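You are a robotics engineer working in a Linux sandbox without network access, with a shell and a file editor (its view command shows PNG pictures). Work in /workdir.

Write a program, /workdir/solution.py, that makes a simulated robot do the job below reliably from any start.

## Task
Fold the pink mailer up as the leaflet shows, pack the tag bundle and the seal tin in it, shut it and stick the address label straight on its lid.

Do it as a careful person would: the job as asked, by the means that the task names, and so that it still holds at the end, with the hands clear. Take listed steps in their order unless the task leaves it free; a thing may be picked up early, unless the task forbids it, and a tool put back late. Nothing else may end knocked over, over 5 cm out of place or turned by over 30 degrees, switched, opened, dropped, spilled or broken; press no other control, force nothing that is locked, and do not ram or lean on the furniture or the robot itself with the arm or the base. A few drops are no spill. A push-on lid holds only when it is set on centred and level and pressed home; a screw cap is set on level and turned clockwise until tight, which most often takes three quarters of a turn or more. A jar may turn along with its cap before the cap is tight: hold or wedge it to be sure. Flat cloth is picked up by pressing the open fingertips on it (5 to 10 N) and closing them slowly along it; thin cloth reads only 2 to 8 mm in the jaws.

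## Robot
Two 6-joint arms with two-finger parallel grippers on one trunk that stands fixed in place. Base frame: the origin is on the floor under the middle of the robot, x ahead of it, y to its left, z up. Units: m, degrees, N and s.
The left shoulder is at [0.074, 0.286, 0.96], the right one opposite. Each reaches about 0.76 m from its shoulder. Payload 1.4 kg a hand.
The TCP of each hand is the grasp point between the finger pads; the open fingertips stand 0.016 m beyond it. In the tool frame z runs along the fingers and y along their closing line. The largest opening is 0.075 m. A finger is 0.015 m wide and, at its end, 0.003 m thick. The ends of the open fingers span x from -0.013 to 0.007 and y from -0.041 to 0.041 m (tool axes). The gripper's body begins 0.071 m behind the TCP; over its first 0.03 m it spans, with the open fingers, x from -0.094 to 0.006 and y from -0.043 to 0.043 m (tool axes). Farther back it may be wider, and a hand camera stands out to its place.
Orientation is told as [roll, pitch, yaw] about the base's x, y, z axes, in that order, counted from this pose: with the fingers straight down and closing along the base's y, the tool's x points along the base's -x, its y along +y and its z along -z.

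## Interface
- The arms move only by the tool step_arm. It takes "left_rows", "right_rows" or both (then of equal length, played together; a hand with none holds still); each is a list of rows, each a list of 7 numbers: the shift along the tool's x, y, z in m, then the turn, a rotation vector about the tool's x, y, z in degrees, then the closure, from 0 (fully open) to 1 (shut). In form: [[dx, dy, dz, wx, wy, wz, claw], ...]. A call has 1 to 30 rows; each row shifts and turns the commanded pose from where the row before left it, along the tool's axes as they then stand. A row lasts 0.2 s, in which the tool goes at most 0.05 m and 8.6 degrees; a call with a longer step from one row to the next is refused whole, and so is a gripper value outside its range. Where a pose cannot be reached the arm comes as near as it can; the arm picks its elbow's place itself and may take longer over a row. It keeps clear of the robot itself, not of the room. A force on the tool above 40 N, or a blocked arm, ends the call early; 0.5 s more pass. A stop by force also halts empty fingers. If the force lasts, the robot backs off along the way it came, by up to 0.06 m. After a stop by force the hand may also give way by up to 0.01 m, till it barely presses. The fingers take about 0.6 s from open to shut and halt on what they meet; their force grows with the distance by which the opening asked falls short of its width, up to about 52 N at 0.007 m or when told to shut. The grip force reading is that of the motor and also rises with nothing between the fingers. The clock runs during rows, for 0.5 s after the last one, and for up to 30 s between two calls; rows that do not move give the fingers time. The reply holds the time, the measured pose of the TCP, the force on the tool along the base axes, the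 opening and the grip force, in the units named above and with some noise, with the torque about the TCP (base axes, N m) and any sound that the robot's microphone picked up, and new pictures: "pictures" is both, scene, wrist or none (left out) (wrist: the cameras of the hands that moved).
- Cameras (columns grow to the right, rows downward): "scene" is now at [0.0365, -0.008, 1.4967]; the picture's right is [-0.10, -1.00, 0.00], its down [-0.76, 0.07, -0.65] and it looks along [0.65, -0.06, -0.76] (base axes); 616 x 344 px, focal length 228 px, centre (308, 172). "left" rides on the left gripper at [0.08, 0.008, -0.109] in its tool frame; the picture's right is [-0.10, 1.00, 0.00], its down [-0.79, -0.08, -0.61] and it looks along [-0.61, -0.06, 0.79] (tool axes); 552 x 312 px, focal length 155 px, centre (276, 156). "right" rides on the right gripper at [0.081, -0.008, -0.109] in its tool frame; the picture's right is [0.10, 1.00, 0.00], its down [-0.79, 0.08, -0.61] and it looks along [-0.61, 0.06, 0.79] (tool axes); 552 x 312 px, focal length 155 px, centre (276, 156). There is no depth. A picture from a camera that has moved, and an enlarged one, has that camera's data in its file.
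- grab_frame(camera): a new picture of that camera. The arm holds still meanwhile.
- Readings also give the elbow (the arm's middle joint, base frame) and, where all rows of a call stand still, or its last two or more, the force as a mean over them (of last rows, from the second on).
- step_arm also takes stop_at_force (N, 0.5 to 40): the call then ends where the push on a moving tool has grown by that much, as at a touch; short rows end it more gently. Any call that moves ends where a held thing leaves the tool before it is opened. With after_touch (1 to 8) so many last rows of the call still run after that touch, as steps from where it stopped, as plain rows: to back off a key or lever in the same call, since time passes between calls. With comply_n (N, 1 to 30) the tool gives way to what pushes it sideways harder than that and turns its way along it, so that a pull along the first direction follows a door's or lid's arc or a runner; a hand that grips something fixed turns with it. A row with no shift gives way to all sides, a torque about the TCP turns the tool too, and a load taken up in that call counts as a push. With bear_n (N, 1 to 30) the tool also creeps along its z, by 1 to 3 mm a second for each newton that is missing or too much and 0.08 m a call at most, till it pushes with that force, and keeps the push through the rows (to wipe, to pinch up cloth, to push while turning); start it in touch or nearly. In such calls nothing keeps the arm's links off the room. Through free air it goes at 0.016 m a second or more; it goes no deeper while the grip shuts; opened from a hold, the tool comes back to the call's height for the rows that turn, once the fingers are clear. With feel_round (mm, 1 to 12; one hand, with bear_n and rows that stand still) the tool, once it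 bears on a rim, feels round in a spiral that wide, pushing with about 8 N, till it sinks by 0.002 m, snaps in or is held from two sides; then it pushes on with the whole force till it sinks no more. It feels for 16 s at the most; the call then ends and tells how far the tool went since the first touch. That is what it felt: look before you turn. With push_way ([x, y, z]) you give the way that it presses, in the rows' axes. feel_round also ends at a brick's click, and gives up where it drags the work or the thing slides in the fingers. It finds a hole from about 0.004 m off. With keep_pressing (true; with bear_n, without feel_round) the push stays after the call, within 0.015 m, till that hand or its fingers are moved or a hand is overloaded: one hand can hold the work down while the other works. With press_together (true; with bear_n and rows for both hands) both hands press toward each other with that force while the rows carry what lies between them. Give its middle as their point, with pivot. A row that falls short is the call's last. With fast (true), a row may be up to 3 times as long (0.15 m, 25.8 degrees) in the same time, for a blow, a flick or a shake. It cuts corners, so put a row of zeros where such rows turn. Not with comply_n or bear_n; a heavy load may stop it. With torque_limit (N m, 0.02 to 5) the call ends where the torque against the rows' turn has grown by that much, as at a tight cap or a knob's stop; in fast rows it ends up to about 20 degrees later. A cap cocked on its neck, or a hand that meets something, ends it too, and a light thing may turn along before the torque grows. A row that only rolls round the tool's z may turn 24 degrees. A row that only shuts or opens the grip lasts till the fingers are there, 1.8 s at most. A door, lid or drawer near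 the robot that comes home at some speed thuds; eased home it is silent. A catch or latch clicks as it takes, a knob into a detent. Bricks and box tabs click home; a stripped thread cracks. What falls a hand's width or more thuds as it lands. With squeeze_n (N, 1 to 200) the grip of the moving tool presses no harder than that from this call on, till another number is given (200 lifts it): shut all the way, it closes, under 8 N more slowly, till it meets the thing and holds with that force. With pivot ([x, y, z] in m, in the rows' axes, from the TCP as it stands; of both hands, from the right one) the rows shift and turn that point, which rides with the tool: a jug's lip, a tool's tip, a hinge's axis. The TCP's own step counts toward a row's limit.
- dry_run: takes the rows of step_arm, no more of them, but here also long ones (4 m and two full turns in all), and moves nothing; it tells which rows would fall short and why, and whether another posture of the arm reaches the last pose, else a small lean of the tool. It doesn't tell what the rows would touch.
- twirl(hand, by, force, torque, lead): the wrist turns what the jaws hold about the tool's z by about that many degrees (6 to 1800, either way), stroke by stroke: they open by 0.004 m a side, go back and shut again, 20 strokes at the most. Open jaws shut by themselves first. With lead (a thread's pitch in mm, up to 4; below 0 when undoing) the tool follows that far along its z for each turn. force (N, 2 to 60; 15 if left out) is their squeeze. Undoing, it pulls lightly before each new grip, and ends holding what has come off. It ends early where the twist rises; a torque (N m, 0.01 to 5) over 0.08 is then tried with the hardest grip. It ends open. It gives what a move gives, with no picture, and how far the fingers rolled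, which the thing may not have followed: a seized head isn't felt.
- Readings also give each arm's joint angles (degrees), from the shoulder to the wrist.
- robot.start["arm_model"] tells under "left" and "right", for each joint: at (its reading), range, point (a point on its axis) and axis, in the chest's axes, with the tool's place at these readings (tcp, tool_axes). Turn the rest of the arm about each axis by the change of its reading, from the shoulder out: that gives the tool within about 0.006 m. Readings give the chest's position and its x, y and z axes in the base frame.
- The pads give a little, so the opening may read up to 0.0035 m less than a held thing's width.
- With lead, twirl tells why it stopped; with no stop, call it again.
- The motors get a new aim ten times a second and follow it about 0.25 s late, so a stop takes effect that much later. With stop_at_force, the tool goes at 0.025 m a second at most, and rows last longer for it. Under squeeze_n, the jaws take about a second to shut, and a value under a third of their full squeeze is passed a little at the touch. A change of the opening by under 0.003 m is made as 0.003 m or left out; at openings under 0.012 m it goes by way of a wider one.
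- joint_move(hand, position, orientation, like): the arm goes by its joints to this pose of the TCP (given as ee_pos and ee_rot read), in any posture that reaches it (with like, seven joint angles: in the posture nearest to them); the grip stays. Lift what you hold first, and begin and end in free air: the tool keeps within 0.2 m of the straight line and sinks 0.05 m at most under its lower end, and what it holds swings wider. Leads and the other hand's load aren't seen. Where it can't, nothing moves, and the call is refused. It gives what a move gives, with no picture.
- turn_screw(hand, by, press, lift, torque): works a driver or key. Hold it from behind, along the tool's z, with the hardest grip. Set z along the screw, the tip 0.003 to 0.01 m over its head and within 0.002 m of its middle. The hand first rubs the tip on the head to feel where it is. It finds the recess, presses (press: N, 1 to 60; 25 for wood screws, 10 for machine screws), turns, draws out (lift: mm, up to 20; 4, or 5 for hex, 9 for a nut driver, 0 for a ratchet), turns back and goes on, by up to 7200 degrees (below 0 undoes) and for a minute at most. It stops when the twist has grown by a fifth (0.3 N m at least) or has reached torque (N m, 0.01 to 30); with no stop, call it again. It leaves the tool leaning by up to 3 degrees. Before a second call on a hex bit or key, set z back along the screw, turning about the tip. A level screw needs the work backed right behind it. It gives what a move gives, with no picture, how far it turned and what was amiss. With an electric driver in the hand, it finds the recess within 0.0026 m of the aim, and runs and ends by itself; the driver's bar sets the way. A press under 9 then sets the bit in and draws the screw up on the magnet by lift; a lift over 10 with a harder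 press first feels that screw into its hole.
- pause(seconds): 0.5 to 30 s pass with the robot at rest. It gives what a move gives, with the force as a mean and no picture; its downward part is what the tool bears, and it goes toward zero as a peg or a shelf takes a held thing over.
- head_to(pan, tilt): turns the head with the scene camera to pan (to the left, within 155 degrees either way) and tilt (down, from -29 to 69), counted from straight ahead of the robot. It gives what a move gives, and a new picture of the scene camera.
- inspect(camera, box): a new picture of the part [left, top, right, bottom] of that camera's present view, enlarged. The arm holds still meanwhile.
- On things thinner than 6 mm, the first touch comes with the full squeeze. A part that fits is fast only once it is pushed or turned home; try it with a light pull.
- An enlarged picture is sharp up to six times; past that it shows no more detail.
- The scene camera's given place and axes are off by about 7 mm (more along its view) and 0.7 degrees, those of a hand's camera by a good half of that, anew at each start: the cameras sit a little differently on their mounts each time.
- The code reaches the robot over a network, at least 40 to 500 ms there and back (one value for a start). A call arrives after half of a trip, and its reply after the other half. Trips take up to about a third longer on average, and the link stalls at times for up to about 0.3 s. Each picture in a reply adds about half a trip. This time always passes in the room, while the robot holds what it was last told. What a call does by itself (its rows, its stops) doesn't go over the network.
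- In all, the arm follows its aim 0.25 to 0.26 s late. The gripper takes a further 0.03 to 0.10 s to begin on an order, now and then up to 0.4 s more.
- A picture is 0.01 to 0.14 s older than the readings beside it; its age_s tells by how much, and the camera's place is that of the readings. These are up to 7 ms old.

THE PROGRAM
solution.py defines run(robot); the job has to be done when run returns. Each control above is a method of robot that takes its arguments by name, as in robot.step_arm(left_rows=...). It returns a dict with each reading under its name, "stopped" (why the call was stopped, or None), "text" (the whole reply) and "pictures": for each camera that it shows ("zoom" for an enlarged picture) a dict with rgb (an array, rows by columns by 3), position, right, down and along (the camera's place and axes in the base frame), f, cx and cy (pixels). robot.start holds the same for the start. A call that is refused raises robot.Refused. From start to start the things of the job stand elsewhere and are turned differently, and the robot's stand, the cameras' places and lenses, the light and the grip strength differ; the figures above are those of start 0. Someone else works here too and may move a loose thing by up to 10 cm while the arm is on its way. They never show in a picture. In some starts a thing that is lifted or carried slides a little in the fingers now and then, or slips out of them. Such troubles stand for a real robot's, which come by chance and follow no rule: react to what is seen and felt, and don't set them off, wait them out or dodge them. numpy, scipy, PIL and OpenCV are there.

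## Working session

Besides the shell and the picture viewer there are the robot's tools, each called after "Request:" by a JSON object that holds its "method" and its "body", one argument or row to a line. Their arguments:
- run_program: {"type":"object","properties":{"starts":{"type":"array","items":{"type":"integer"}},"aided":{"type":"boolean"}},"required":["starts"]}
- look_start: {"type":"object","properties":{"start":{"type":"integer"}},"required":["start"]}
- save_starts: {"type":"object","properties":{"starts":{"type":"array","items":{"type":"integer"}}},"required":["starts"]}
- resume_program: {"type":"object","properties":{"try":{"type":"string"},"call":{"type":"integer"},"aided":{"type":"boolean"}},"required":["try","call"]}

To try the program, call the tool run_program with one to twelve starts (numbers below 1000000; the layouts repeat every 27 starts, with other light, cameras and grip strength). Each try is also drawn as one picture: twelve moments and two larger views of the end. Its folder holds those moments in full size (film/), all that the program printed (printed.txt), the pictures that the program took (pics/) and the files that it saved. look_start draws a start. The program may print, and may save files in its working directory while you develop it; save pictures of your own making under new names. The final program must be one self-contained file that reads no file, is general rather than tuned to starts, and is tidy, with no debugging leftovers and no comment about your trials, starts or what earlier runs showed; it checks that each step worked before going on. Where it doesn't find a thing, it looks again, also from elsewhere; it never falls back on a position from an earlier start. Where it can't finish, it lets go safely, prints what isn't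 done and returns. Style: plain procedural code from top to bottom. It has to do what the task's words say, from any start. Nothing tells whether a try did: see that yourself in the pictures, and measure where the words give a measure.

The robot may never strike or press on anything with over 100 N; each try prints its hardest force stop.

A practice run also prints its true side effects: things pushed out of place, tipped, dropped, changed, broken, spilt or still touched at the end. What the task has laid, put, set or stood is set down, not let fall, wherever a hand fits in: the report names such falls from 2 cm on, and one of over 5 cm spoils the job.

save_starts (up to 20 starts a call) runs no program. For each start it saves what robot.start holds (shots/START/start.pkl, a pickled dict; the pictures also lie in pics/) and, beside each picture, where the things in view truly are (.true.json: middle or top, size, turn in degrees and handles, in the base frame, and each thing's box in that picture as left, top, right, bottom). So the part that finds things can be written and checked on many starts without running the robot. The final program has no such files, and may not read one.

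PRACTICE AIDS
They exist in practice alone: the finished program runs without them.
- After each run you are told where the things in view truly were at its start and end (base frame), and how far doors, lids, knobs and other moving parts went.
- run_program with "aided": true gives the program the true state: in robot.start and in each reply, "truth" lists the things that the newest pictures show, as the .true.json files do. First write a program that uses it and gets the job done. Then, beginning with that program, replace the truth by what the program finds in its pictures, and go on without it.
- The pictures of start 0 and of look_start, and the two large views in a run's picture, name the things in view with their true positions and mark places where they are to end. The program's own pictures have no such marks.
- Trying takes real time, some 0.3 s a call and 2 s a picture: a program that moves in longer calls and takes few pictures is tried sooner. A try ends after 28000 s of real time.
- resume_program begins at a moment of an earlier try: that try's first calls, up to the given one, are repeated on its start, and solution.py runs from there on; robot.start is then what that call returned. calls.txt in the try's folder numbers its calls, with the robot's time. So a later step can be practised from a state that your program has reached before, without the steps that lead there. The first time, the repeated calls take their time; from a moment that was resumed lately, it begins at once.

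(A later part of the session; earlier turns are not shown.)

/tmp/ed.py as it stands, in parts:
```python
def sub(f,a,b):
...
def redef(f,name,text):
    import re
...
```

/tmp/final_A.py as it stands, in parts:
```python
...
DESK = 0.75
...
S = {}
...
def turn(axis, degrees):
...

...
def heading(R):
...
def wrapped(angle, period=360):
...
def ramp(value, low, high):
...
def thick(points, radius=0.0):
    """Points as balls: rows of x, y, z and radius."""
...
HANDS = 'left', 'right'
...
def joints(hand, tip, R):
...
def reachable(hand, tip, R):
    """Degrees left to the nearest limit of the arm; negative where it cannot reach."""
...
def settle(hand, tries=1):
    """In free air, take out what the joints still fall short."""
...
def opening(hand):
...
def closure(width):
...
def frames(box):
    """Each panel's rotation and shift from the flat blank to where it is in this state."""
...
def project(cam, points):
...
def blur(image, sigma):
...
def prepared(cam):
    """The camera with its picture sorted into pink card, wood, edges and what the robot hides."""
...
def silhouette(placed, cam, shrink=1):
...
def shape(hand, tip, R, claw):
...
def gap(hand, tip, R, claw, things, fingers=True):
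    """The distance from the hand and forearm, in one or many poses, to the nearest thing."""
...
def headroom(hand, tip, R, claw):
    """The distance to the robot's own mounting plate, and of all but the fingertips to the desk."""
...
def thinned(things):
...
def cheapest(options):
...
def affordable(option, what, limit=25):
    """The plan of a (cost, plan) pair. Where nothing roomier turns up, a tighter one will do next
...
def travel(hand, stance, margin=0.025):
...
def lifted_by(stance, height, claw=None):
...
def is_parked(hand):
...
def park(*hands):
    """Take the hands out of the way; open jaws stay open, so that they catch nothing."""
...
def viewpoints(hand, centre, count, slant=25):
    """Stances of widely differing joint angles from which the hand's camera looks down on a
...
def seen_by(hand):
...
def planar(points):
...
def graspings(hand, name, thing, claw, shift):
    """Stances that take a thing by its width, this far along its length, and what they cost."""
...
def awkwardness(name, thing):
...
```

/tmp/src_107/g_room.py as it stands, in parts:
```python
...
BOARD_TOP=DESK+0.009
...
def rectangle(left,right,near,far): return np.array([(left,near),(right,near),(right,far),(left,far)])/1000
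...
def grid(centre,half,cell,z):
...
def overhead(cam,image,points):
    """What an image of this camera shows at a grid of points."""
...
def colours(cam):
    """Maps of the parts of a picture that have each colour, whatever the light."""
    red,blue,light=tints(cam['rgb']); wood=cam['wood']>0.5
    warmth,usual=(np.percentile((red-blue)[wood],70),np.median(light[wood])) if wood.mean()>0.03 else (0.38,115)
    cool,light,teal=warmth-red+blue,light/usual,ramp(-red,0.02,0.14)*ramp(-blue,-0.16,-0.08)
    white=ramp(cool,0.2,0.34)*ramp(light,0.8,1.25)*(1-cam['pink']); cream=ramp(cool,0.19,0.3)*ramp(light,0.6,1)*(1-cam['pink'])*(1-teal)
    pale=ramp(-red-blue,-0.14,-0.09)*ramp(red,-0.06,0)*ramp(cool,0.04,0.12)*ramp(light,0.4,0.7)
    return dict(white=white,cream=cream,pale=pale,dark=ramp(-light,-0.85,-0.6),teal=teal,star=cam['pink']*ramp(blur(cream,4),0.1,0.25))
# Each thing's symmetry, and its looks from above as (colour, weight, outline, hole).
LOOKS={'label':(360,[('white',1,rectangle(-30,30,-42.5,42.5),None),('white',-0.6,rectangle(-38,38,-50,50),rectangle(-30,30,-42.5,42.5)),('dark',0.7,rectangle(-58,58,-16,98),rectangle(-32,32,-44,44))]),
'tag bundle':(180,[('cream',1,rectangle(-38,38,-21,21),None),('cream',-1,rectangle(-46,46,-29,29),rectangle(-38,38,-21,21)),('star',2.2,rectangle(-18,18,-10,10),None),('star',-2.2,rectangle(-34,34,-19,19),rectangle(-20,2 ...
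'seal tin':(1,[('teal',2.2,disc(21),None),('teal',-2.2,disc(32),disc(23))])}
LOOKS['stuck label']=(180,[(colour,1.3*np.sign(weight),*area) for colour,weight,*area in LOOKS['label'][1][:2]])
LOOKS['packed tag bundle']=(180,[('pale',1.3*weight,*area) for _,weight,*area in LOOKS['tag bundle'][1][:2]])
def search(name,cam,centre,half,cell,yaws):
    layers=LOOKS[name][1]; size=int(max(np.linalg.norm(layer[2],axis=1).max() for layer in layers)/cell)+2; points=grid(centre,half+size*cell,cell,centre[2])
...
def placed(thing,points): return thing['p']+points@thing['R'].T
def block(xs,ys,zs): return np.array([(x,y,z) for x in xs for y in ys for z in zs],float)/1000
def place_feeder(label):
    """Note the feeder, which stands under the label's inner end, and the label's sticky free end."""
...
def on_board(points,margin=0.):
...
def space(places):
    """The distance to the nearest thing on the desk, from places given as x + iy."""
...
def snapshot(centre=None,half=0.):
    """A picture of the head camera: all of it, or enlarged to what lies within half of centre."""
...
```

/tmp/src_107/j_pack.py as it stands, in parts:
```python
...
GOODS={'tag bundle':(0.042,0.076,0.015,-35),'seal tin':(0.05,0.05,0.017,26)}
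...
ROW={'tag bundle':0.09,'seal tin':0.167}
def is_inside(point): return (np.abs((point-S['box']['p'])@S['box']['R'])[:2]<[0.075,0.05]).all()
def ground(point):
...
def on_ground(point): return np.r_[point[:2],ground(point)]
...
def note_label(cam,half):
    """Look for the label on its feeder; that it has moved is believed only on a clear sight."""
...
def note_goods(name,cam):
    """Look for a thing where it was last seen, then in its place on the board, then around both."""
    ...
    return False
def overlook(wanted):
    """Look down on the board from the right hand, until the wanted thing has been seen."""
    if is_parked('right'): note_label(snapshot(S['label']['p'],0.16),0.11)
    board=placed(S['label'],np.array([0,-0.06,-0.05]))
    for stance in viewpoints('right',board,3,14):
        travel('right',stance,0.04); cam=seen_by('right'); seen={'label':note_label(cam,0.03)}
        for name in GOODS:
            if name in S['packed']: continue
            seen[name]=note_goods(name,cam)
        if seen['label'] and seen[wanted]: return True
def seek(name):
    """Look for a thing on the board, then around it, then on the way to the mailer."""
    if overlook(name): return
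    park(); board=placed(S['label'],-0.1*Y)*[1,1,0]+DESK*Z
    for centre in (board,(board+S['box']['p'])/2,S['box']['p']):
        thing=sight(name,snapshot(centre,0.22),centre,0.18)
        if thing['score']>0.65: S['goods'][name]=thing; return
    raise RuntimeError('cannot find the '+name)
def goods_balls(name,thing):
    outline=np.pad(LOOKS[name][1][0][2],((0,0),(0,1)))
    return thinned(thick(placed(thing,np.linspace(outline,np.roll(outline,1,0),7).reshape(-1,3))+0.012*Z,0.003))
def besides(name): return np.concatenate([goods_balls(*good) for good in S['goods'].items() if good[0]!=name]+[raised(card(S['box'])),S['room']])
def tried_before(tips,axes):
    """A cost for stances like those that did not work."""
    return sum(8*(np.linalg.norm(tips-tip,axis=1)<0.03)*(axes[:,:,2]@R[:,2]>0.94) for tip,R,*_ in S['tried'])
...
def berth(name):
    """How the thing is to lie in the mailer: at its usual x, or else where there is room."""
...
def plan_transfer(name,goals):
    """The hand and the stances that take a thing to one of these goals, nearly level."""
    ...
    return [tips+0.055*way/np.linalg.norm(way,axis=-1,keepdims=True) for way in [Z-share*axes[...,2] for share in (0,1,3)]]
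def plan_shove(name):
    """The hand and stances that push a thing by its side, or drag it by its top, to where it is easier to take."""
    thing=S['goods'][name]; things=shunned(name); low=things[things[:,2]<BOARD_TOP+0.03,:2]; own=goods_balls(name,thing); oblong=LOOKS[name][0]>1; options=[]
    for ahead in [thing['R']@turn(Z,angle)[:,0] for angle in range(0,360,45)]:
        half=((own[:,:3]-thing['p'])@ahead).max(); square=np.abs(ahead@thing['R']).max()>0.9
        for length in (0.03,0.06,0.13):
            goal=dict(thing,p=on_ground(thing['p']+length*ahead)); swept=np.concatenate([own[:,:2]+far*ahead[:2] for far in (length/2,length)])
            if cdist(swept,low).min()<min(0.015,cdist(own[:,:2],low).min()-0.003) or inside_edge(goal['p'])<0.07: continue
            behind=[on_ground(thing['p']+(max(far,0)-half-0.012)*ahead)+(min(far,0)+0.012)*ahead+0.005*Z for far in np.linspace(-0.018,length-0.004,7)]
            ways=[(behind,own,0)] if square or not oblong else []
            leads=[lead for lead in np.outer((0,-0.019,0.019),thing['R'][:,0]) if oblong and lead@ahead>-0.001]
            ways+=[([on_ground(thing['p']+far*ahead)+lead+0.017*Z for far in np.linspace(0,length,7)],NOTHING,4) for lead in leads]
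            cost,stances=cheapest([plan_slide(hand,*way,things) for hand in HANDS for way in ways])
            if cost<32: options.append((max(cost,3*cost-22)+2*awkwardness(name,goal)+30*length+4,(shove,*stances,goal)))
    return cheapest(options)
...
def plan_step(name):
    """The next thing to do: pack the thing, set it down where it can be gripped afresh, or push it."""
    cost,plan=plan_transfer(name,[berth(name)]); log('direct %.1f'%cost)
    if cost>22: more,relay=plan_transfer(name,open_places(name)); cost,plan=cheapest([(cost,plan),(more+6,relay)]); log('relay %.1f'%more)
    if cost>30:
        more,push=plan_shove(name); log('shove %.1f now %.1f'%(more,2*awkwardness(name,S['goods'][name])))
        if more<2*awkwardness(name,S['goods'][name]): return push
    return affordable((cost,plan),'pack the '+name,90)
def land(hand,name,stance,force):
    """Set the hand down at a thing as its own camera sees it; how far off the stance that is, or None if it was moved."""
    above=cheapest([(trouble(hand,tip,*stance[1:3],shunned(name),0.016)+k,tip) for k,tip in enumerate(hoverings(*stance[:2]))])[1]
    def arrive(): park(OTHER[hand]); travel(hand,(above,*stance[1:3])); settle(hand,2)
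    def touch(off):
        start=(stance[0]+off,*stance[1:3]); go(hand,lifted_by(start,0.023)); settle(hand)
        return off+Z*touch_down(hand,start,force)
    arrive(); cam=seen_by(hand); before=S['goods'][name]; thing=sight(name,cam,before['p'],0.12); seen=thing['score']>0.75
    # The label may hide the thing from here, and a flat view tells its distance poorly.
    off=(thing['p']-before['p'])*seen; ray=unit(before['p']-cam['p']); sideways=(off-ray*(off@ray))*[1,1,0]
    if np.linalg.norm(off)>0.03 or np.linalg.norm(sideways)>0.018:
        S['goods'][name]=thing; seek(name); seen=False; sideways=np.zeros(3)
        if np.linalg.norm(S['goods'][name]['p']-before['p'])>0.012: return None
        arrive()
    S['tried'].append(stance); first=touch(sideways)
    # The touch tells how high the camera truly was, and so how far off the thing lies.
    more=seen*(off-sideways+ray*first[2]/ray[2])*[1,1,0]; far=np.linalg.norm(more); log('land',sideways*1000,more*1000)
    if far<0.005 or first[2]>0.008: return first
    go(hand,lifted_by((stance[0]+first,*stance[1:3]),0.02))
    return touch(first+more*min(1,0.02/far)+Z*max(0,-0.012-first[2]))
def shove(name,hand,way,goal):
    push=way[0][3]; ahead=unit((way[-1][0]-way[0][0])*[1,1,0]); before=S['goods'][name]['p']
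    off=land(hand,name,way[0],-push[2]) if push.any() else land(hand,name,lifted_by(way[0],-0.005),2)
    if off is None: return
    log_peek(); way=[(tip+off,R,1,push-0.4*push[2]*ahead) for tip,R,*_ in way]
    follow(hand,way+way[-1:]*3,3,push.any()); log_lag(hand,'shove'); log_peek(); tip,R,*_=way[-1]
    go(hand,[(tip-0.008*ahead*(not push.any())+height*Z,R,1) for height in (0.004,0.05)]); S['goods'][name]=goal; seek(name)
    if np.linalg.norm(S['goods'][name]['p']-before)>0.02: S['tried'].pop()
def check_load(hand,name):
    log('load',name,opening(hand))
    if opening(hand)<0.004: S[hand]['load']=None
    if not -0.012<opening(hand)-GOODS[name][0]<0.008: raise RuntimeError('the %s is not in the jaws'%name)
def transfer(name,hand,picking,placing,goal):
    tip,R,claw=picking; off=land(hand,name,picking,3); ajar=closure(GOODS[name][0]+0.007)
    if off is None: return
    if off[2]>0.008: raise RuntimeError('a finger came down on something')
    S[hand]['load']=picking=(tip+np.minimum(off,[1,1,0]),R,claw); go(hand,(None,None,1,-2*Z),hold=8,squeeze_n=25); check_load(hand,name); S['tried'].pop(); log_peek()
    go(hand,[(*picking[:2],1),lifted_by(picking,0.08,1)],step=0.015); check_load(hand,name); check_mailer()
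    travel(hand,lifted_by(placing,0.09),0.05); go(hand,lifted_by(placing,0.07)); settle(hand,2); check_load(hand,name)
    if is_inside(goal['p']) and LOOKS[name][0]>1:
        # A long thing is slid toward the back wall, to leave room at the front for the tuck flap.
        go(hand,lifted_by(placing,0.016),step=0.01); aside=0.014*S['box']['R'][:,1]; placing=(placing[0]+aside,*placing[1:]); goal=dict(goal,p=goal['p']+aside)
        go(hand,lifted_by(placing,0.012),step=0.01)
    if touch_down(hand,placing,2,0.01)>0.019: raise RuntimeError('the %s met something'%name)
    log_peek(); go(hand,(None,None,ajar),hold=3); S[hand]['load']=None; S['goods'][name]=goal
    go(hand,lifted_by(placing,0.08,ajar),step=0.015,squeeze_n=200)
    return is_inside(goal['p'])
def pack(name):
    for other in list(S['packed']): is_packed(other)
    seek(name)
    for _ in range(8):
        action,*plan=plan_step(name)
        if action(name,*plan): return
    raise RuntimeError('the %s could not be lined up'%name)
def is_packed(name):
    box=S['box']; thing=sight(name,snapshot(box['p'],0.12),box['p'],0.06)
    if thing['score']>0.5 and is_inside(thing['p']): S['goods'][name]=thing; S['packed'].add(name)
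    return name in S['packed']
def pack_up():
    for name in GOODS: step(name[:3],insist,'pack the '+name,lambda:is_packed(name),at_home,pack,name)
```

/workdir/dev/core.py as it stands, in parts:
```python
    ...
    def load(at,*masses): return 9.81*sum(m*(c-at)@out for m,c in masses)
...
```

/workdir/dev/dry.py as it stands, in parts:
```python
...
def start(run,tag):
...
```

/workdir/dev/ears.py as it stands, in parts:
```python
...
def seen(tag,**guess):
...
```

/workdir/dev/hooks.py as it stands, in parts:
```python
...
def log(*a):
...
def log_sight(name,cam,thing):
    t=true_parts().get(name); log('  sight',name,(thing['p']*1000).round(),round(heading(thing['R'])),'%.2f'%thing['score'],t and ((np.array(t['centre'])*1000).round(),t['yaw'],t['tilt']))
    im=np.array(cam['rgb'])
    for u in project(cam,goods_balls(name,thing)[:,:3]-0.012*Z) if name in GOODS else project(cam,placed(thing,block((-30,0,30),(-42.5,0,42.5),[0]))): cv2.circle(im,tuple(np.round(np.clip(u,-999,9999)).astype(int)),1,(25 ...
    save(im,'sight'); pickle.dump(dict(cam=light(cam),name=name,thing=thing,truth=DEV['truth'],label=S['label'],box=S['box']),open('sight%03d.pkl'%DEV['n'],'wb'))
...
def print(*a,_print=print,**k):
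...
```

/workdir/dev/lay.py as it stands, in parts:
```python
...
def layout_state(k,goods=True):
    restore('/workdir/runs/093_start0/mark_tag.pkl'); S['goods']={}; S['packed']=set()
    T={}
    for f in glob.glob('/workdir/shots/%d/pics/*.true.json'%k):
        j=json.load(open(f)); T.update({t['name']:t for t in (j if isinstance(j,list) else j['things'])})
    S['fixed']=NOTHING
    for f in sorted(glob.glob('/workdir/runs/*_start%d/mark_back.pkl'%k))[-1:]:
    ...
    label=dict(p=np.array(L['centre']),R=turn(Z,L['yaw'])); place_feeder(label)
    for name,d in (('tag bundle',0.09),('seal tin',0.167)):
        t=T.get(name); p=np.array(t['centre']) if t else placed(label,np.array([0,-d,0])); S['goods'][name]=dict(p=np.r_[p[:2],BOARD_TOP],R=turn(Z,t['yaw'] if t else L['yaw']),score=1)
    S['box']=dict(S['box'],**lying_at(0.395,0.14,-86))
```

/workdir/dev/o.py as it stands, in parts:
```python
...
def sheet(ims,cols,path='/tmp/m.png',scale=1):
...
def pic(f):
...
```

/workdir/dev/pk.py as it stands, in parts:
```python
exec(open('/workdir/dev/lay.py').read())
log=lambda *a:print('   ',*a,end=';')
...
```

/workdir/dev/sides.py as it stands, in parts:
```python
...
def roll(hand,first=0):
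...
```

```bash
cd /workdir; cat > /tmp/e1.py <<'E'
exec(open('/workdir/dev/ed.py').read())
redef('g_room.py','stencil','''
def stencil(outline,hole,yaw,cell,size,flank):
    """A kernel that averages over an outline, drawn out by the flank, without its hole."""
    mask=np.zeros((2*size+1,2*size+1),'u1')
    for corners,value in ((outline,255),(hole,0)):
        if corners is None: continue
        corners=corners@turn(Z,yaw)[:2,:2].T*(1-0.5*cell/np.abs(corners).max()); pixels=np.r_[corners,corners+flank][:,::-1]/cell+size
        cv2.fillPoly(mask,[cv2.convexHull(np.round(pixels*16).astype('i4'))],value,cv2.LINE_AA,4)
    return (mask/mask.sum()).astype('f4')
''')
sub('g_room.py',"""LOOKS['packed tag bundle']=(180,[('pale',1.3*weight,*area) for _,weight,*area in LOOKS['tag bundle'][1][:2]])
""","""# The height of the tag bundle when it does not lie flat.
STANDING={'tags on edge':0.042,'tags on end':0.076}
LOOKS.update({name:(180,[('cream',1,rectangle(-half,half,-9,9),None),('cream',-1,rectangle(-half-8,half+8,-17,17),rectangle(-half,half,-9,9))]) for name,half in zip(STANDING,(38,21))})
LOOKS.update({'packed '+name:(180,[('pale',1.3*weight,*area) for _,weight,*area in LOOKS[name][1][:2]]) for name in ('tag bundle',*STANDING)})
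""")
redef('g_room.py','search','''
def search(name,cam,centre,half,cell,yaws,height):
    """The place and turn that match best; a thing with a height shows its flank as well."""
    layers=LOOKS[name][1]; eye=cam['p']-centre; flank=height*eye[:2]/(abs(eye[2])+height+0.001)
    size=int((max(np.linalg.norm(layer[2],axis=1).max() for layer in layers)+np.abs(flank).max())/cell)+2; points=grid(centre,half+size*cell,cell,centre[2])
    maps=colours(cam); views={colour:overhead(cam,maps[colour],points) for colour,*_ in layers}; covered=overhead(cam,cam.get('covered',0*cam['pink']),points); points=points[size:-size,size:-size]; options=[]
    def mean(colour,outline,hole,yaw):
        kernel=stencil(outline,hole,yaw,cell,size,flank); total=cv2.matchTemplate(views[colour],kernel,cv2.TM_CCORR)
        return total/np.maximum(1-cv2.matchTemplate(covered,kernel,cv2.TM_CCORR),0.5) if hole is None and covered.any() else total
    for yaw in yaws:
        score=blur(sum(weight*mean(colour,*area,yaw) for colour,weight,*area in layers),0.002/cell)
        options.append((-score.max(),dict(p=points.reshape(-1,3)[score.argmax()],R=turn(Z,yaw),score=score.max())))
    return cheapest(options)[1]
''')
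redef('g_room.py','locate','''
def locate(name,cam,centre,half,height=0.):
    """The place near centre that looks most like this thing, with a score near 1 if it is there."""
    symmetry=LOOKS[name][0]; rough=search(name,cam,centre,half,0.003,range(0,symmetry,10),height)
    return search(name,cam,rough['p'],0.008,0.001,heading(rough['R'])+np.arange(-9,10,1.5) if symmetry>1 else [0],height)
''')
sub('j_pack.py',"def is_inside(point)","""# White things that are not the tags, from the label: itself, the feeder's bar, the board's sign.
WHITE=[block((-33,33),(-45,45),[0]),block((-50,50),(-28,-12),[0]),block((-87,87),(-207,-183),[-75])]
def is_inside(point)""")
redef('j_pack.py','sight','''
def sight(lie,cam,centre,half):
    """Find one of the goods, lying in this way, where white things and the empty mailer do not cover it."""
    covered=silhouette(frames(S['box']),cam)*(not is_inside(centre)); looks='packed '+lie if is_inside(centre) and 'tag' in lie else lie
    for part in WHITE[:2+(lie in STANDING)]:
        corners=placed(S['label'],part)
        if ((corners-cam['p'])@cam['R'][:,2]).min()>0.03: cv2.fillConvexPoly(covered,cv2.convexHull(project(cam,corners).astype('i4')),1)
    cam=dict(cam,rgb=cam['rgb']*(1-covered[...,None]),covered=covered); height=STANDING.get(lie,0)
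    for reach in (half,0.02):
        thing=locate(looks,cam,on_ground(centre)+(height or GOODS[lie][2])*Z,reach,height); centre=thing['p']
    log_sight(lie,cam,thing)
    return dict(thing,p=on_ground(centre),lie=lie)
''')
redef('j_pack.py','overlook','''
def lookouts():
    """Stances from which the right hand looks down on the board, and at last in under the label."""
    for ahead,count in ((0.06,3),(0.15,1)): yield from viewpoints('right',placed(S['label'],-ahead*Y-0.05*Z),count,14)
def overlook(wanted):
    """Look at the board until the wanted thing has been seen; the views are kept."""
    if is_parked('right'): note_label(snapshot(S['label']['p'],0.16),0.11)
    S['views']=[]
    for stance in lookouts():
        travel('right',stance,0.04); cam=seen_by('right'); S['views'].append(cam); seen={'label':note_label(cam,0.03)}
        seen.update({name:note_goods(name,cam) for name in GOODS if name not in S['packed']})
        if seen['label'] and seen[wanted]: return True
def standing_tags(centre,half):
    """The tags on their edge or their end, clear of other things, if several views agree on it."""
    options=[]
    for lie in STANDING:
        sights=[sight(lie,cam,centre,half) for cam in S['views']]
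        sights=[thing for thing in sights if thing['score']>0.5 and (on_board(thing['p']) or space(planar(thing['p'][None]))>0.02)]
        for thing in sights:
            scores=[other['score'] for other in sights if np.linalg.norm(other['p']-thing['p'])<0.02]
            if len(scores)>1: options.append((-sum(scores)-thing['score'],thing))
    return cheapest(options)[1]
''')
redef('j_pack.py','seek','''
def seek(name):
    """Look for a thing on the board, then around it and on the way to the mailer, then in other lies."""
    if overlook(name): return
    park(); board=placed(S['label'],-0.1*Y)*[1,1,0]+DESK*Z; centres=[board,(board+S['box']['p'])/2,S['box']['p']]
    for centre in centres:
        cam=snapshot(centre,0.22); thing=sight(name,cam,centre,0.18)
        if thing['score']>0.65: S['goods'][name]=thing; return
        if centre is centres[1]: S['views'].append(cam)
    for centre,half in [(S['goods'][name]['p'],0.03),(board,0.15),(centres[1],0.15)] if 'tag' in name and name in S['goods'] else ():
        thing=standing_tags(centre,half)
        if thing: S['goods'][name]=thing; return
    raise RuntimeError('cannot find the '+name)
''')
redef('j_pack.py','goods_balls','''
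def goods_balls(name,thing):
    outline=np.pad(LOOKS[name][1][0][2],((0,0),(0,1))); ring=placed(thing,np.linspace(outline,np.roll(outline,1,0),7).reshape(-1,3))
    return thinned(thick(np.concatenate([ring+z*Z for z in np.arange(0.012,STANDING.get(thing.get('lie'),0.02),0.02)]),0.003))
''')
sub('j_pack.py',"def plan_shove(name):","""def is_on_end(name): return S['goods'][name].get('lie')=='tags on end'
def shove_height(name): return 0.04 if is_on_end(name) else 0.005
def plan_shove(name):""")
sub('j_pack.py',"*ahead+0.005*Z for far","*ahead+shove_height(name)*Z for far")
sub('j_pack.py',"if oblong and lead@ahead>-0.001]","if oblong and lead@ahead>-0.001 and not is_on_end(name)]")
sub('j_pack.py',"lifted_by(way[0],-0.005),2)","lifted_by(way[0],-shove_height(name)),2)")
sub('j_pack.py',"""    cost,plan=plan_transfer(name,[berth(name)]); log('direct""","""    if is_on_end(name): return affordable(plan_shove(name),'lay the tags down',300)
    cost,plan=plan_transfer(name,[berth(name)]); log('direct""")
sub('j_pack.py',"thing=sight(name,cam,before['p'],0.12); seen=thing['score']>0.75","thing=sight(before['lie'],cam,before['p'],0.12); seen=thing['score']>(0.6 if before['lie'] in STANDING else 0.75)")
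redef('j_pack.py','check_load','''
def check_load(hand,name):
    """How the thing lies in the jaws: the tags may have turned up on their edge."""
    log('load',name,opening(hand))
    if opening(hand)<0.004: S[hand]['load']=None
    if 'tag' in name and 0.013<opening(hand)<0.022: return 'tags on edge'
    if not -0.012<opening(hand)-GOODS[name][0]<0.008: raise RuntimeError('the %s is not in the jaws'%name)
    return name
''')
sub('j_pack.py',"off=land(hand,name,picking,3); ajar=closure(GOODS[name][0]+0.007)\n","off=land(hand,name,picking,3)\n")
sub('j_pack.py',"settle(hand,2); check_load(hand,name)\n","settle(hand,2); goal=dict(goal,lie=check_load(hand,name))\n    ajar=closure(0.027 if goal['lie'] in STANDING else GOODS[name][0]+0.007)\n")
redef('j_pack.py','is_packed','''
def is_packed(name):
    box=S['box']; cam=snapshot(box['p'],0.12); last=S['goods'].get(name); lies={name,last['lie']} if last and is_inside(last['p']) else {name}
    thing=max((sight(lie,cam,box['p'],0.06) for lie in lies),key=lambda thing:thing['score'])
    if thing['score']>0.5 and is_inside(thing['p']): S['goods'][name]=thing; S['packed'].add(name)
    return name in S['packed']
''')
E
python3 /tmp/e1.py; sed -i "s/t=true_parts().get(name); log('  sight'/t=true_parts().get('tag bundle' if 'tag' in name else name); log('  sight'/" dev/hooks.py; sed -i "s/R=turn(Z,t\['yaw'\] if t else L\['yaw'\]),score=1)/R=turn(Z,t['yaw'] if t else L['yaw']),score=1,lie=name)/" dev/lay.py
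cat > /tmp/t2.py <<'E'
exec(open('/workdir/dev/dry.py').read())
exec(open('/workdir/dev/lay.py').read())
ims=[]
def show(cam,t,txt):
    im=np.array(cam['rgb']); h=STANDING.get(t['lie'],0.015)
    o=np.pad(LOOKS[t['lie']][1][0][2],((0,0),(0,1)))
    cv2.polylines(im,[project(cam,placed(t,o)+h*Z).astype('i4')],True,(0,0,255),1)
    for part in WHITE: cv2.polylines(im,[cv2.convexHull(project(cam,placed(S['label'],part)).astype('i4'))],True,(0,255,0),1)
    u,v=np.clip(project(cam,t['p']).astype(int),100,np.array(im.shape[1::-1])-100); im=cv2.resize(im[v-100:v+100,u-100:u+100],None,fx=1.5,fy=1.5)
    cv2.putText(im,txt,(3,15),0,0.45,(255,255,0),1); ims.append(im)
for k,run,p,files in [(1,163,(0.508,-0.219),'552_right 558_right 562_right 566_right 569_right 580_right'),(7,169,(0.503,-0.152),'495_right 524_right 528_right 532_right 520_zoom 500_right')]:
    for f in files.split():
        layout_state(k); cam=prepared(pic('/workdir/runs/109_start%d/pics/%s.png'%(run,f))); L=S['label']
        lab=locate('label',cam,L['p'],0.04)
        if lab['score']>0.9: place_feeder(lab)
        c=np.r_[p,BOARD_TOP]+(S['label']['p']-L['p'])*[1,1,0]; t0=time.time()
        r=[sight(lie,cam,c,0.13) for lie in ('tag bundle',*STANDING)]
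        print(run,f,'label %.2f'%lab['score'],[('%.2f'%t['score'],((t['p']-c)[:2]*1000).round().tolist(),round(heading(t['R']))) for t in r],'%.1fs'%(time.time()-t0))
        b=max(r,key=lambda t:t['score']); show(cam,b,'%s %s %.2f'%(f,b['lie'],b['score']))
sheet(ims,6)
E
python3 /tmp/t2.py
```

```text
163 552_right label 1.42 [('1.36', [8.0, -33.0], 86), ('0.64', [18.0, -31.0], 40), ('0.52', [-7.0, -22.0], 44)] 0.6s
163 558_right label 1.01 [('0.95', [-9.0, 1.0], 37), ('0.62', [-147.0, 54.0], 128), ('0.64', [-38.0, 157.0], 7)] 0.9s
163 562_right label 0.64 [('1.01', [0.0, 5.0], 43), ('0.53', [12.0, 11.0], 55), ('0.66', [2.0, -5.0], 40)] 0.5s
163 566_right label 1.45 [('0.46', [-117.0, 88.0], 38), ('0.53', [-123.0, 92.0], 38), ('0.26', [43.0, -21.0], 123)] 0.6s
163 569_right label 1.27 [('0.25', [4.0, -15.0], 24), ('0.24', [18.0, -18.0], 7), ('0.27', [137.0, -129.0], 142)] 0.8s
163 580_right label 0.68 [('0.97', [2.0, 5.0], 38), ('0.56', [142.0, -139.0], 153), ('0.64', [2.0, -5.0], 41)] 0.6s
169 495_right label 1.43 [('1.03', [1.0, 1.0], 8), ('0.45', [-5.0, 12.0], 8), ('0.46', [16.0, 4.0], 102)] 0.5s
169 524_right label 1.46 [('0.41', [-4.0, 0.0], 164), ('0.61', [-4.0, -1.0], 3), ('0.53', [4.0, -1.0], 4)] 0.5s
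169 528_right label 1.35 [('0.58', [61.0, -65.0], 7), ('0.61', [0.0, 9.0], 2), ('0.52', [-15.0, 10.0], -2)] 0.6s
169 532_right label 1.31 [('0.50', [28.0, -14.0], 168), ('0.53', [21.0, -11.0], -2), ('0.49', [-37.0, -1.0], 172)] 0.7s
169 520_zoom label 1.48 [('0.54', [16.0, 2.0], 16), ('0.65', [6.0, 3.0], 0), ('0.54', [-7.0, 6.0], 8)] 0.6s
169 500_right label 1.32 [('0.92', [-18.0, 36.0], 6), ('0.61', [160.0, -104.0], 13), ('0.43', [112.0, -79.0], 146)] 1.0s
```

View /tmp/m.png

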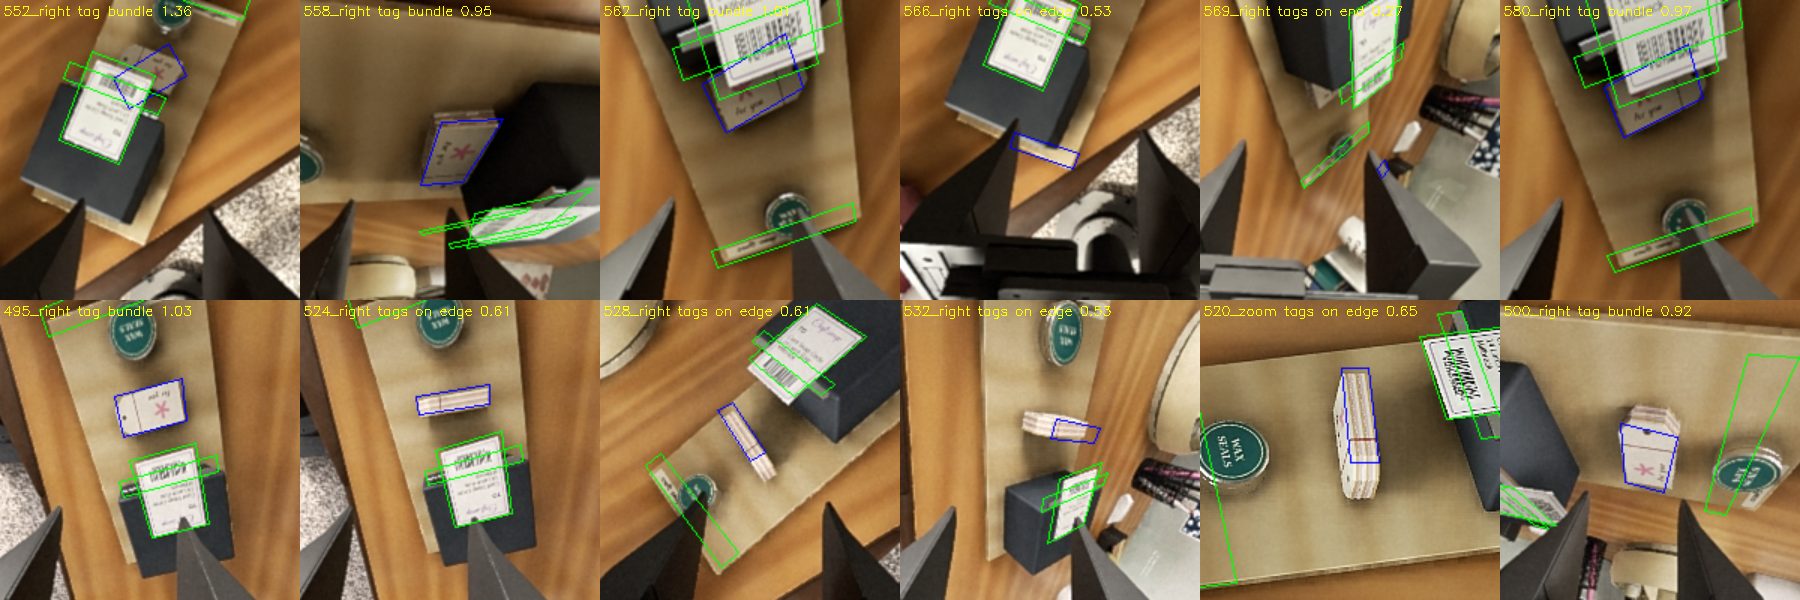

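```bash
cd /workdir; cat > /tmp/e2.py <<'E'
exec(open('/workdir/dev/ed.py').read())
redef('g_room.py','search','''
def search(name,cam,centre,half,cell,yaws,height):
    """The place and turn that match best; a thing with a height shows its flank as well."""
    layers=LOOKS[name][1]; eye=cam['p']-centre; flank=height*eye[:2]/(abs(eye[2])+height+0.001)
    size=int((max(np.linalg.norm(layer[2],axis=1).max() for layer in layers)+np.abs(flank).max())/cell)+2; points=grid(centre,half+size*cell,cell,centre[2])
    maps=colours(cam); views={colour:overhead(cam,maps[colour],points) for colour,*_ in layers}; covered=overhead(cam,cam.get('covered',0*cam['pink']),points); points=points[size:-size,size:-size]; options=[]
    for yaw in yaws:
        kernels=[stencil(outline,hole,yaw,cell,size,flank) for *_,outline,hole in layers]
        parts=[weight*cv2.matchTemplate(views[colour],kernel,cv2.TM_CCORR) for (colour,weight,*_),kernel in zip(layers,kernels)]
        # What is covered of the thing counts little against it.
        if covered.any(): parts[0]/=np.maximum(1-0.9*cv2.matchTemplate(covered,kernels[0],cv2.TM_CCORR),0.55)
        score=blur(sum(parts),0.002/cell); options.append((-score.max(),dict(p=points.reshape(-1,3)[score.argmax()],R=turn(Z,yaw),score=score.max())))
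    return cheapest(options)[1]
''')
sub('g_room.py',"return dict(white=white,cream=cream,","return dict(white=white,cream=cream,bright=ramp(cream,0.45,0.7),")
sub('g_room.py',"[('cream',1,rectangle(-half,half,-9,9),None),('cream',-1,rectangle(-half-8,half+8,-17,17),rectangle(-half,half,-9,9))]","[('bright',1,rectangle(-half,half,-9,9),None),('bright',-1,rectangle(-half-10,half+10,-19,19),rectangle(-half-2,half+2,-11,11))]")
E
python3 /tmp/e2.py; python3 /tmp/t2.py
```

```text
163 552_right label 1.42 [('1.08', [17.0, -38.0], 36), ('0.63', [17.0, -30.0], 42), ('0.55', [-8.0, -21.0], 31)] 0.6s
163 558_right label 1.01 [('0.95', [-9.0, 1.0], 37), ('0.68', [-148.0, 57.0], 127), ('0.62', [-34.0, 163.0], 136)] 1.0s
163 562_right label 0.64 [('0.80', [2.0, 4.0], 38), ('0.57', [13.0, 11.0], 54), ('0.67', [2.0, -5.0], 42)] 0.5s
163 566_right label 1.45 [('0.46', [-117.0, 88.0], 38), ('0.57', [-124.0, 91.0], 42), ('0.61', [-125.0, 88.0], 43)] 0.5s
163 569_right label 1.27 [('0.24', [3.0, -16.0], 20), ('0.22', [22.0, -17.0], 9), ('0.28', [144.0, -133.0], 147)] 0.8s
163 580_right label 0.68 [('0.76', [2.0, 4.0], 38), ('0.61', [152.0, -151.0], 141), ('0.64', [2.0, -5.0], 40)] 0.5s
169 495_right label 1.43 [('1.03', [1.0, 1.0], 8), ('0.56', [-39.0, 8.0], 4), ('0.53', [-13.0, 1.0], 63)] 0.4s
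169 524_right label 1.46 [('0.41', [-4.0, 0.0], 164), ('0.67', [-3.0, -1.0], 4), ('0.60', [4.0, -1.0], 12)] 0.4s
169 528_right label 1.35 [('0.52', [60.0, -65.0], 7), ('0.69', [1.0, 9.0], 2), ('0.51', [-64.0, 17.0], 170)] 0.5s
169 532_right label 1.31 [('0.50', [28.0, -14.0], 168), ('0.59', [19.0, -11.0], -4), ('0.51', [-37.0, -1.0], 172)] 0.6s
169 520_zoom label 1.48 [('0.54', [16.0, 2.0], 16), ('0.77', [7.0, 3.0], 0), ('0.67', [-7.0, 6.0], 7)] 0.6s
169 500_right label 1.32 [('0.92', [-18.0, 36.0], 6), ('0.57', [145.0, -96.0], 6), ('0.47', [98.0, -71.0], 162)] 1.0s
```

```bash
cd /workdir; grep -n "def light" -A2 dev/hooks.py | cut -c1-200; cat > /tmp/t3.py <<'E'
exec(open('/workdir/dev/dry.py').read())
start('107_start154','tag')
fs=sorted(glob.glob('/workdir/runs/107_*/sight*.pkl')); n=0; D=[]
for f in fs[int(sys.argv[1])::2]:
    d=pickle.load(open(f,'rb'))
    if d['name'] not in GOODS: continue
    cam=prepared(d['cam']); S['box']=d['box']; place_feeder(d['label']); old=d['thing']
    t=sight(d['name'],cam,old['p'],0.06 if is_inside(old['p']) else 0.12); dp=np.linalg.norm((t['p']-old['p'])[:2])*1000; dy=wrapped(heading(t['R'])-heading(old['R']),180); n+=1
    if (max(t['score'],old['score'])>0.5) and (dp>3 or abs(dy)>4 or abs(t['score']-old['score'])>0.1): print(f[13:],d['name'],'in' if is_inside(old['p']) else '','%.2f -> %.2f'%(old['score'],t['score']),'dp %.0f dy %.0f'%(dp,dy))
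print(n)
E
(timeout 170 python3 /tmp/t3.py 0 > /tmp/o0 2>&1 & timeout 170 python3 /tmp/t3.py 1 > /tmp/o1 2>&1; wait); cat /tmp/o0 /tmp/o1 | head -70
```

```text
48:def light(cam): return {k:cam[k] for k in ('p','R','f','centre','rgb','robot') if k in cam}
49-def log_picture(cam,tag,box=None):
50-    im=np.array(cam['rgb'])
/107_start142/sight433.pkl tag bundle in 0.11 -> 0.53 dp 85 dy -8
/107_start154/sight476.pkl tag bundle in 0.19 -> 0.68 dp 75 dy 20
/107_start156/sight385.pkl tag bundle  0.45 -> 0.60 dp 71 dy -14
/107_start156/sight414.pkl tag bundle  0.50 -> 0.58 dp 58 dy 8
/107_start161/sight414.pkl tag bundle in 0.08 -> 0.52 dp 95 dy 4
90
/107_start142/sight520.pkl tag bundle in 0.11 -> 0.53 dp 85 dy -8
/107_start156/sight455.pkl tag bundle  0.80 -> 1.01 dp 2 dy -4
/107_start161/sight423.pkl tag bundle  0.46 -> 0.60 dp 80 dy 0
/107_start161/sight442.pkl tag bundle  0.87 -> 1.02 dp 3 dy 9
/107_start161/sight465.pkl tag bundle  0.86 -> 1.09 dp 1 dy 0
85
```

```bash
cd /workdir; cat dev/lay.py | cut -c1-250; cat > /tmp/t4.py <<'E'
exec(open('/workdir/dev/dry.py').read())
start('107_start156','sea'); S['turns']=[]; S['tried']=[]
name='seal tin'; th=S['goods'][name]; print(th['p'],S['label']['p'],heading(S['label']['R']))
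def report(th):
  for hand in HANDS:
    claw=closure(0.066); tips,axes,cost=graspings(hand,name,th,claw,0)
    if not len(cost): print(hand,'none'); continue
    for k in cost.argsort()[:3]:
        st=tips[k],axes[k],claw; z=axes[k][:,2]
        print(hand,'cost %.0f'%cost[k],'reach %.1f head %d feeder %d sticky %d other %d'%(reachable(hand,*st[:2]),1000*headroom(hand,*st),1000*gap(hand,*st,S['feeder']),1000*gap(hand,*st,thick(S['sticky'])),1000*gap(hand,*st,S['fixed'])),'lean %d dir %d'%(np.degrees(np.arccos(-z[2])),np.degrees(np.arctan2(z[1],z[0]))),joints(hand,*st[:2]).round())
report(th)
for d in [(0,-0.03),(0,-0.06),(0,0.03),(0,0.06),(-0.03,0),(-0.03,0.03),(-0.03,-0.03),(-0.05,0.06),(-0.03,-0.1)]:
    print(d,'%.0f'%awkwardness(name,dict(th,p=on_ground(th['p']+[*d,0]))))
E
python3 /tmp/t4.py
```

```text
exec(open('/workdir/dev/o.py').read())
def layout_state(k,goods=True):
    restore('/workdir/runs/093_start0/mark_tag.pkl'); S['goods']={}; S['packed']=set()
    T={}
    for f in glob.glob('/workdir/shots/%d/pics/*.true.json'%k):
        j=json.load(open(f)); T.update({t['name']:t for t in (j if isinstance(j,list) else j['things'])})
    S['fixed']=NOTHING
    for f in sorted(glob.glob('/workdir/runs/*_start%d/mark_back.pkl'%k))[-1:]:
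        st=pickle.load(open(f,'rb'))[2]; S.update({n:st[n] for n in ('fixed','space','edge') if n in st})
    L=T.get('address label'); B=T.get('swap goods board'); F=T.get('label feeder')
    label=dict(p=np.array(L['centre']),R=turn(Z,L['yaw'])); place_feeder(label)
    for name,d in (('tag bundle',0.09),('seal tin',0.167)):
        t=T.get(name); p=np.array(t['centre']) if t else placed(label,np.array([0,-d,0])); S['goods'][name]=dict(p=np.r_[p[:2],BOARD_TOP],R=turn(Z,t['yaw'] if t else L['yaw']),score=1,lie=name)
    S['box']=dict(S['box'],**lying_at(0.395,0.14,-86))
[ 0.691 -0.053  0.759] [ 0.542 -0.105  0.834] 111.49999999999999
left none
right cost 22 reach 4.6 head 9 feeder 17 sticky 12 other 207 lean 53 dir 52 [ 17.  78. -52.  17.  28. -36.]
right cost 29 reach 6.8 head 9 feeder 2 sticky 10 other 330 lean 53 dir -7 [ 26.  76. -49.  15. -26.  34.]
right cost 72 reach 17.7 head 9 feeder -12 sticky -1 other 344 lean 53 dir 22 [ 20.  71. -38.   3.   2.  11.]
(0, -0.03) 18
(0, -0.06) 13
(0, 0.03) 48
(0, 0.06) 81
(-0.03, 0) 25
(-0.03, 0.03) 21
(-0.03, -0.03) 26
(-0.05, 0.06) 10
(-0.03, -0.1) 10
```

```bash
cd /workdir; grep "sight\|direct\|relay\|shove" runs/107_start156/log.txt | awk -F'[][]' '$2>=376 && $2<=385 || $2>=586 && $2<=592' | cut -c1-170; cat > /tmp/t5.py <<'E'
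exec(open('/tmp/t4.py').read().split("report(th)\nfor d")[0])
for f in ('591',):
    for g in sorted(glob.glob('/workdir/runs/107_start156/sight59[0-2].pkl')):
        d=pickle.load(open(g,'rb')); print(g,d['name'],d['thing']['p'],d['label']['p'],heading(d['label']['R']))
        if d['name']==name: place_feeder(d['label']); th=S['goods'][name]=dict(d['thing'],lie=name); report(th)
for d in [(0,-0.03),(0,-0.06),(0,0.03),(0,0.06),(-0.03,0),(-0.03,0.03),(-0.03,-0.03),(-0.05,0.06),(-0.03,-0.1)]:
    print(d,'%.0f'%awkwardness(name,dict(th,p=on_ground(th['p']+[*d,0]))),end='; ')
E
python3 /tmp/t5.py; python3 dev/pk.py 21 4
```

```text
[377]   sight address label [548. -95. 834.] 108 1.44 (array([ 559., -104.,  834.]), 109.0, 0)
[380]   sight address label [550. -98. 834.] 110 1.45 (array([ 559., -104.,  834.]), 109.0, 0)
[380]   sight tag bundle [636. -72. 774.] 107 1.14 (array([645., -75., 768.]), 109.0, 0)
[380]   sight seal tin [700. -39. 776.] 0 0.79 (array([718., -50., 767.]), 109.0, 0)
[380] direct 109.7
[380] relay inf
[380] shove 84.0 now 98.9
[385]   sight tag bundle [634. -91. 774.] 20 0.45 (array([645., -75., 768.]), 109.0, 0)
[586]   sight tag bundle [374. 191. 766.] 6 0.83 (array([379., 186., 760.]), -172.0, 0)
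[587]   sight seal tin [288.  54. 767.] 0 0.00 (array([717., -50., 767.]), 109.0, 0)
[588]   sight tag bundle [374. 191. 766.] 6 0.83 (array([379., 186., 760.]), -172.0, 0)
[589]   sight address label [549. -94. 834.] 110 1.51 (array([ 559., -103.,  834.]), 109.0, 0)
[592]   sight address label [551. -98. 834.] 110 1.49 (array([ 559., -103.,  834.]), 109.0, 0)
[592]   sight seal tin [704. -44. 776.] 0 1.67 (array([717., -50., 767.]), 109.0, 0)
[592] direct 175.9
[592] relay 172.4
[592] shove 237.1 now 168.9
[ 0.691 -0.053  0.759] [ 0.542 -0.105  0.834] 111.49999999999999
/workdir/runs/107_start156/sight592.pkl seal tin [ 0.704 -0.044  0.776] [ 0.551 -0.098  0.834] 110.0
left none
right cost 85 reach 4.8 head 23 feeder -19 sticky -8 other 378 lean 52 dir 18 [ 22.  76. -52.  13.  -2.   8.]
right cost 85 reach 4.0 head 26 feeder -15 sticky 3 other 275 lean 53 dir 37 [ 20.  77. -53.  15.  14. -23.]
right cost 91 reach 6.1 head 26 feeder -16 sticky -8 other 352 lean 53 dir 22 [ 21.  75. -50.  12.   2.  11.]
(0, -0.03) 23; (0, -0.06) 18; (0, 0.03) 99; (0, 0.06) 99; (-0.03, 0) 37; (-0.03, 0.03) 24; (-0.03, -0.03) 29; (-0.05, 0.06) 18; (-0.03, -0.1) 9; layout 21
  tag [645. -75.] 109    direct 125.9;    relay inf;    shove 94.1 now 118.6; F0 -> shove right [635. -47.] r6 h25 g-1 lean51 4s
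  tag [635. -47.] 109    direct 81.3;    relay inf;    shove 42.8 now 70.5; F4 -> shove right [625. -18.] r20 h69 g0 lean39 5s
  tag [625. -18.] 109    direct 33.5;    relay inf;    shove 24.2 now 26.5; F4 -> shove left [606.  38.] r6 h55 g5 lean39 6s
  tag [606.  38.] 109    direct 15.1;    pack the tag bundle cost 15.1; -> transfer left [393. 175.] r19 h49 g6 lean31 0s
  sea [718. -50.] 109    direct inf;    relay inf;    shove 129.3 now 198.0; F0 -> shove right [676.  73.] r10 h38 g4 lean51 2s
  sea [676.  73.] 109    direct 81.1;    relay inf;    shove 55.7 now 73.2; F0 -> shove right [666. 101.] r12 h28 g5 lean51 6s
  sea [666. 101.] 109    direct 42.1;    relay inf;    shove 61.5 now 35.5;    pack the seal tin cost 42.1; -> transfer left [397. 114.] r6 h36 g-1 lean37 8s
layout 4
  tag [ 636. -149.] 81    direct 63.5;    relay 34.5;    shove 8.6 now 31.3; F4 -> shove right [ 627. -208.] r30 h49 g18 lean39 6s
  tag [ 627. -208.] 81    direct 13.8;    pack the tag bundle cost 13.8; -> transfer right [393. 175.] r22 h26 g12 lean45 0s
  sea [ 712. -161.] 81    direct 44.2;    relay 37.7;    shove 31.1 now 34.2; F0 -> shove right [ 694. -137.] r10 h22 g54 lean51 4s
  sea [ 694. -137.] 81    direct 32.7;    relay 26.6;    shove 37.1 now 24.9;    pack the seal tin cost 32.6; -> transfer right [ 510. -410.] r11 h26 g4 lean45 5s
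  sea [ 510. -410.] -14    direct 4.4;    pack the seal tin cost 4.4; -> transfer right [397. 114.] r67 h51 g127 lean22 0s
```

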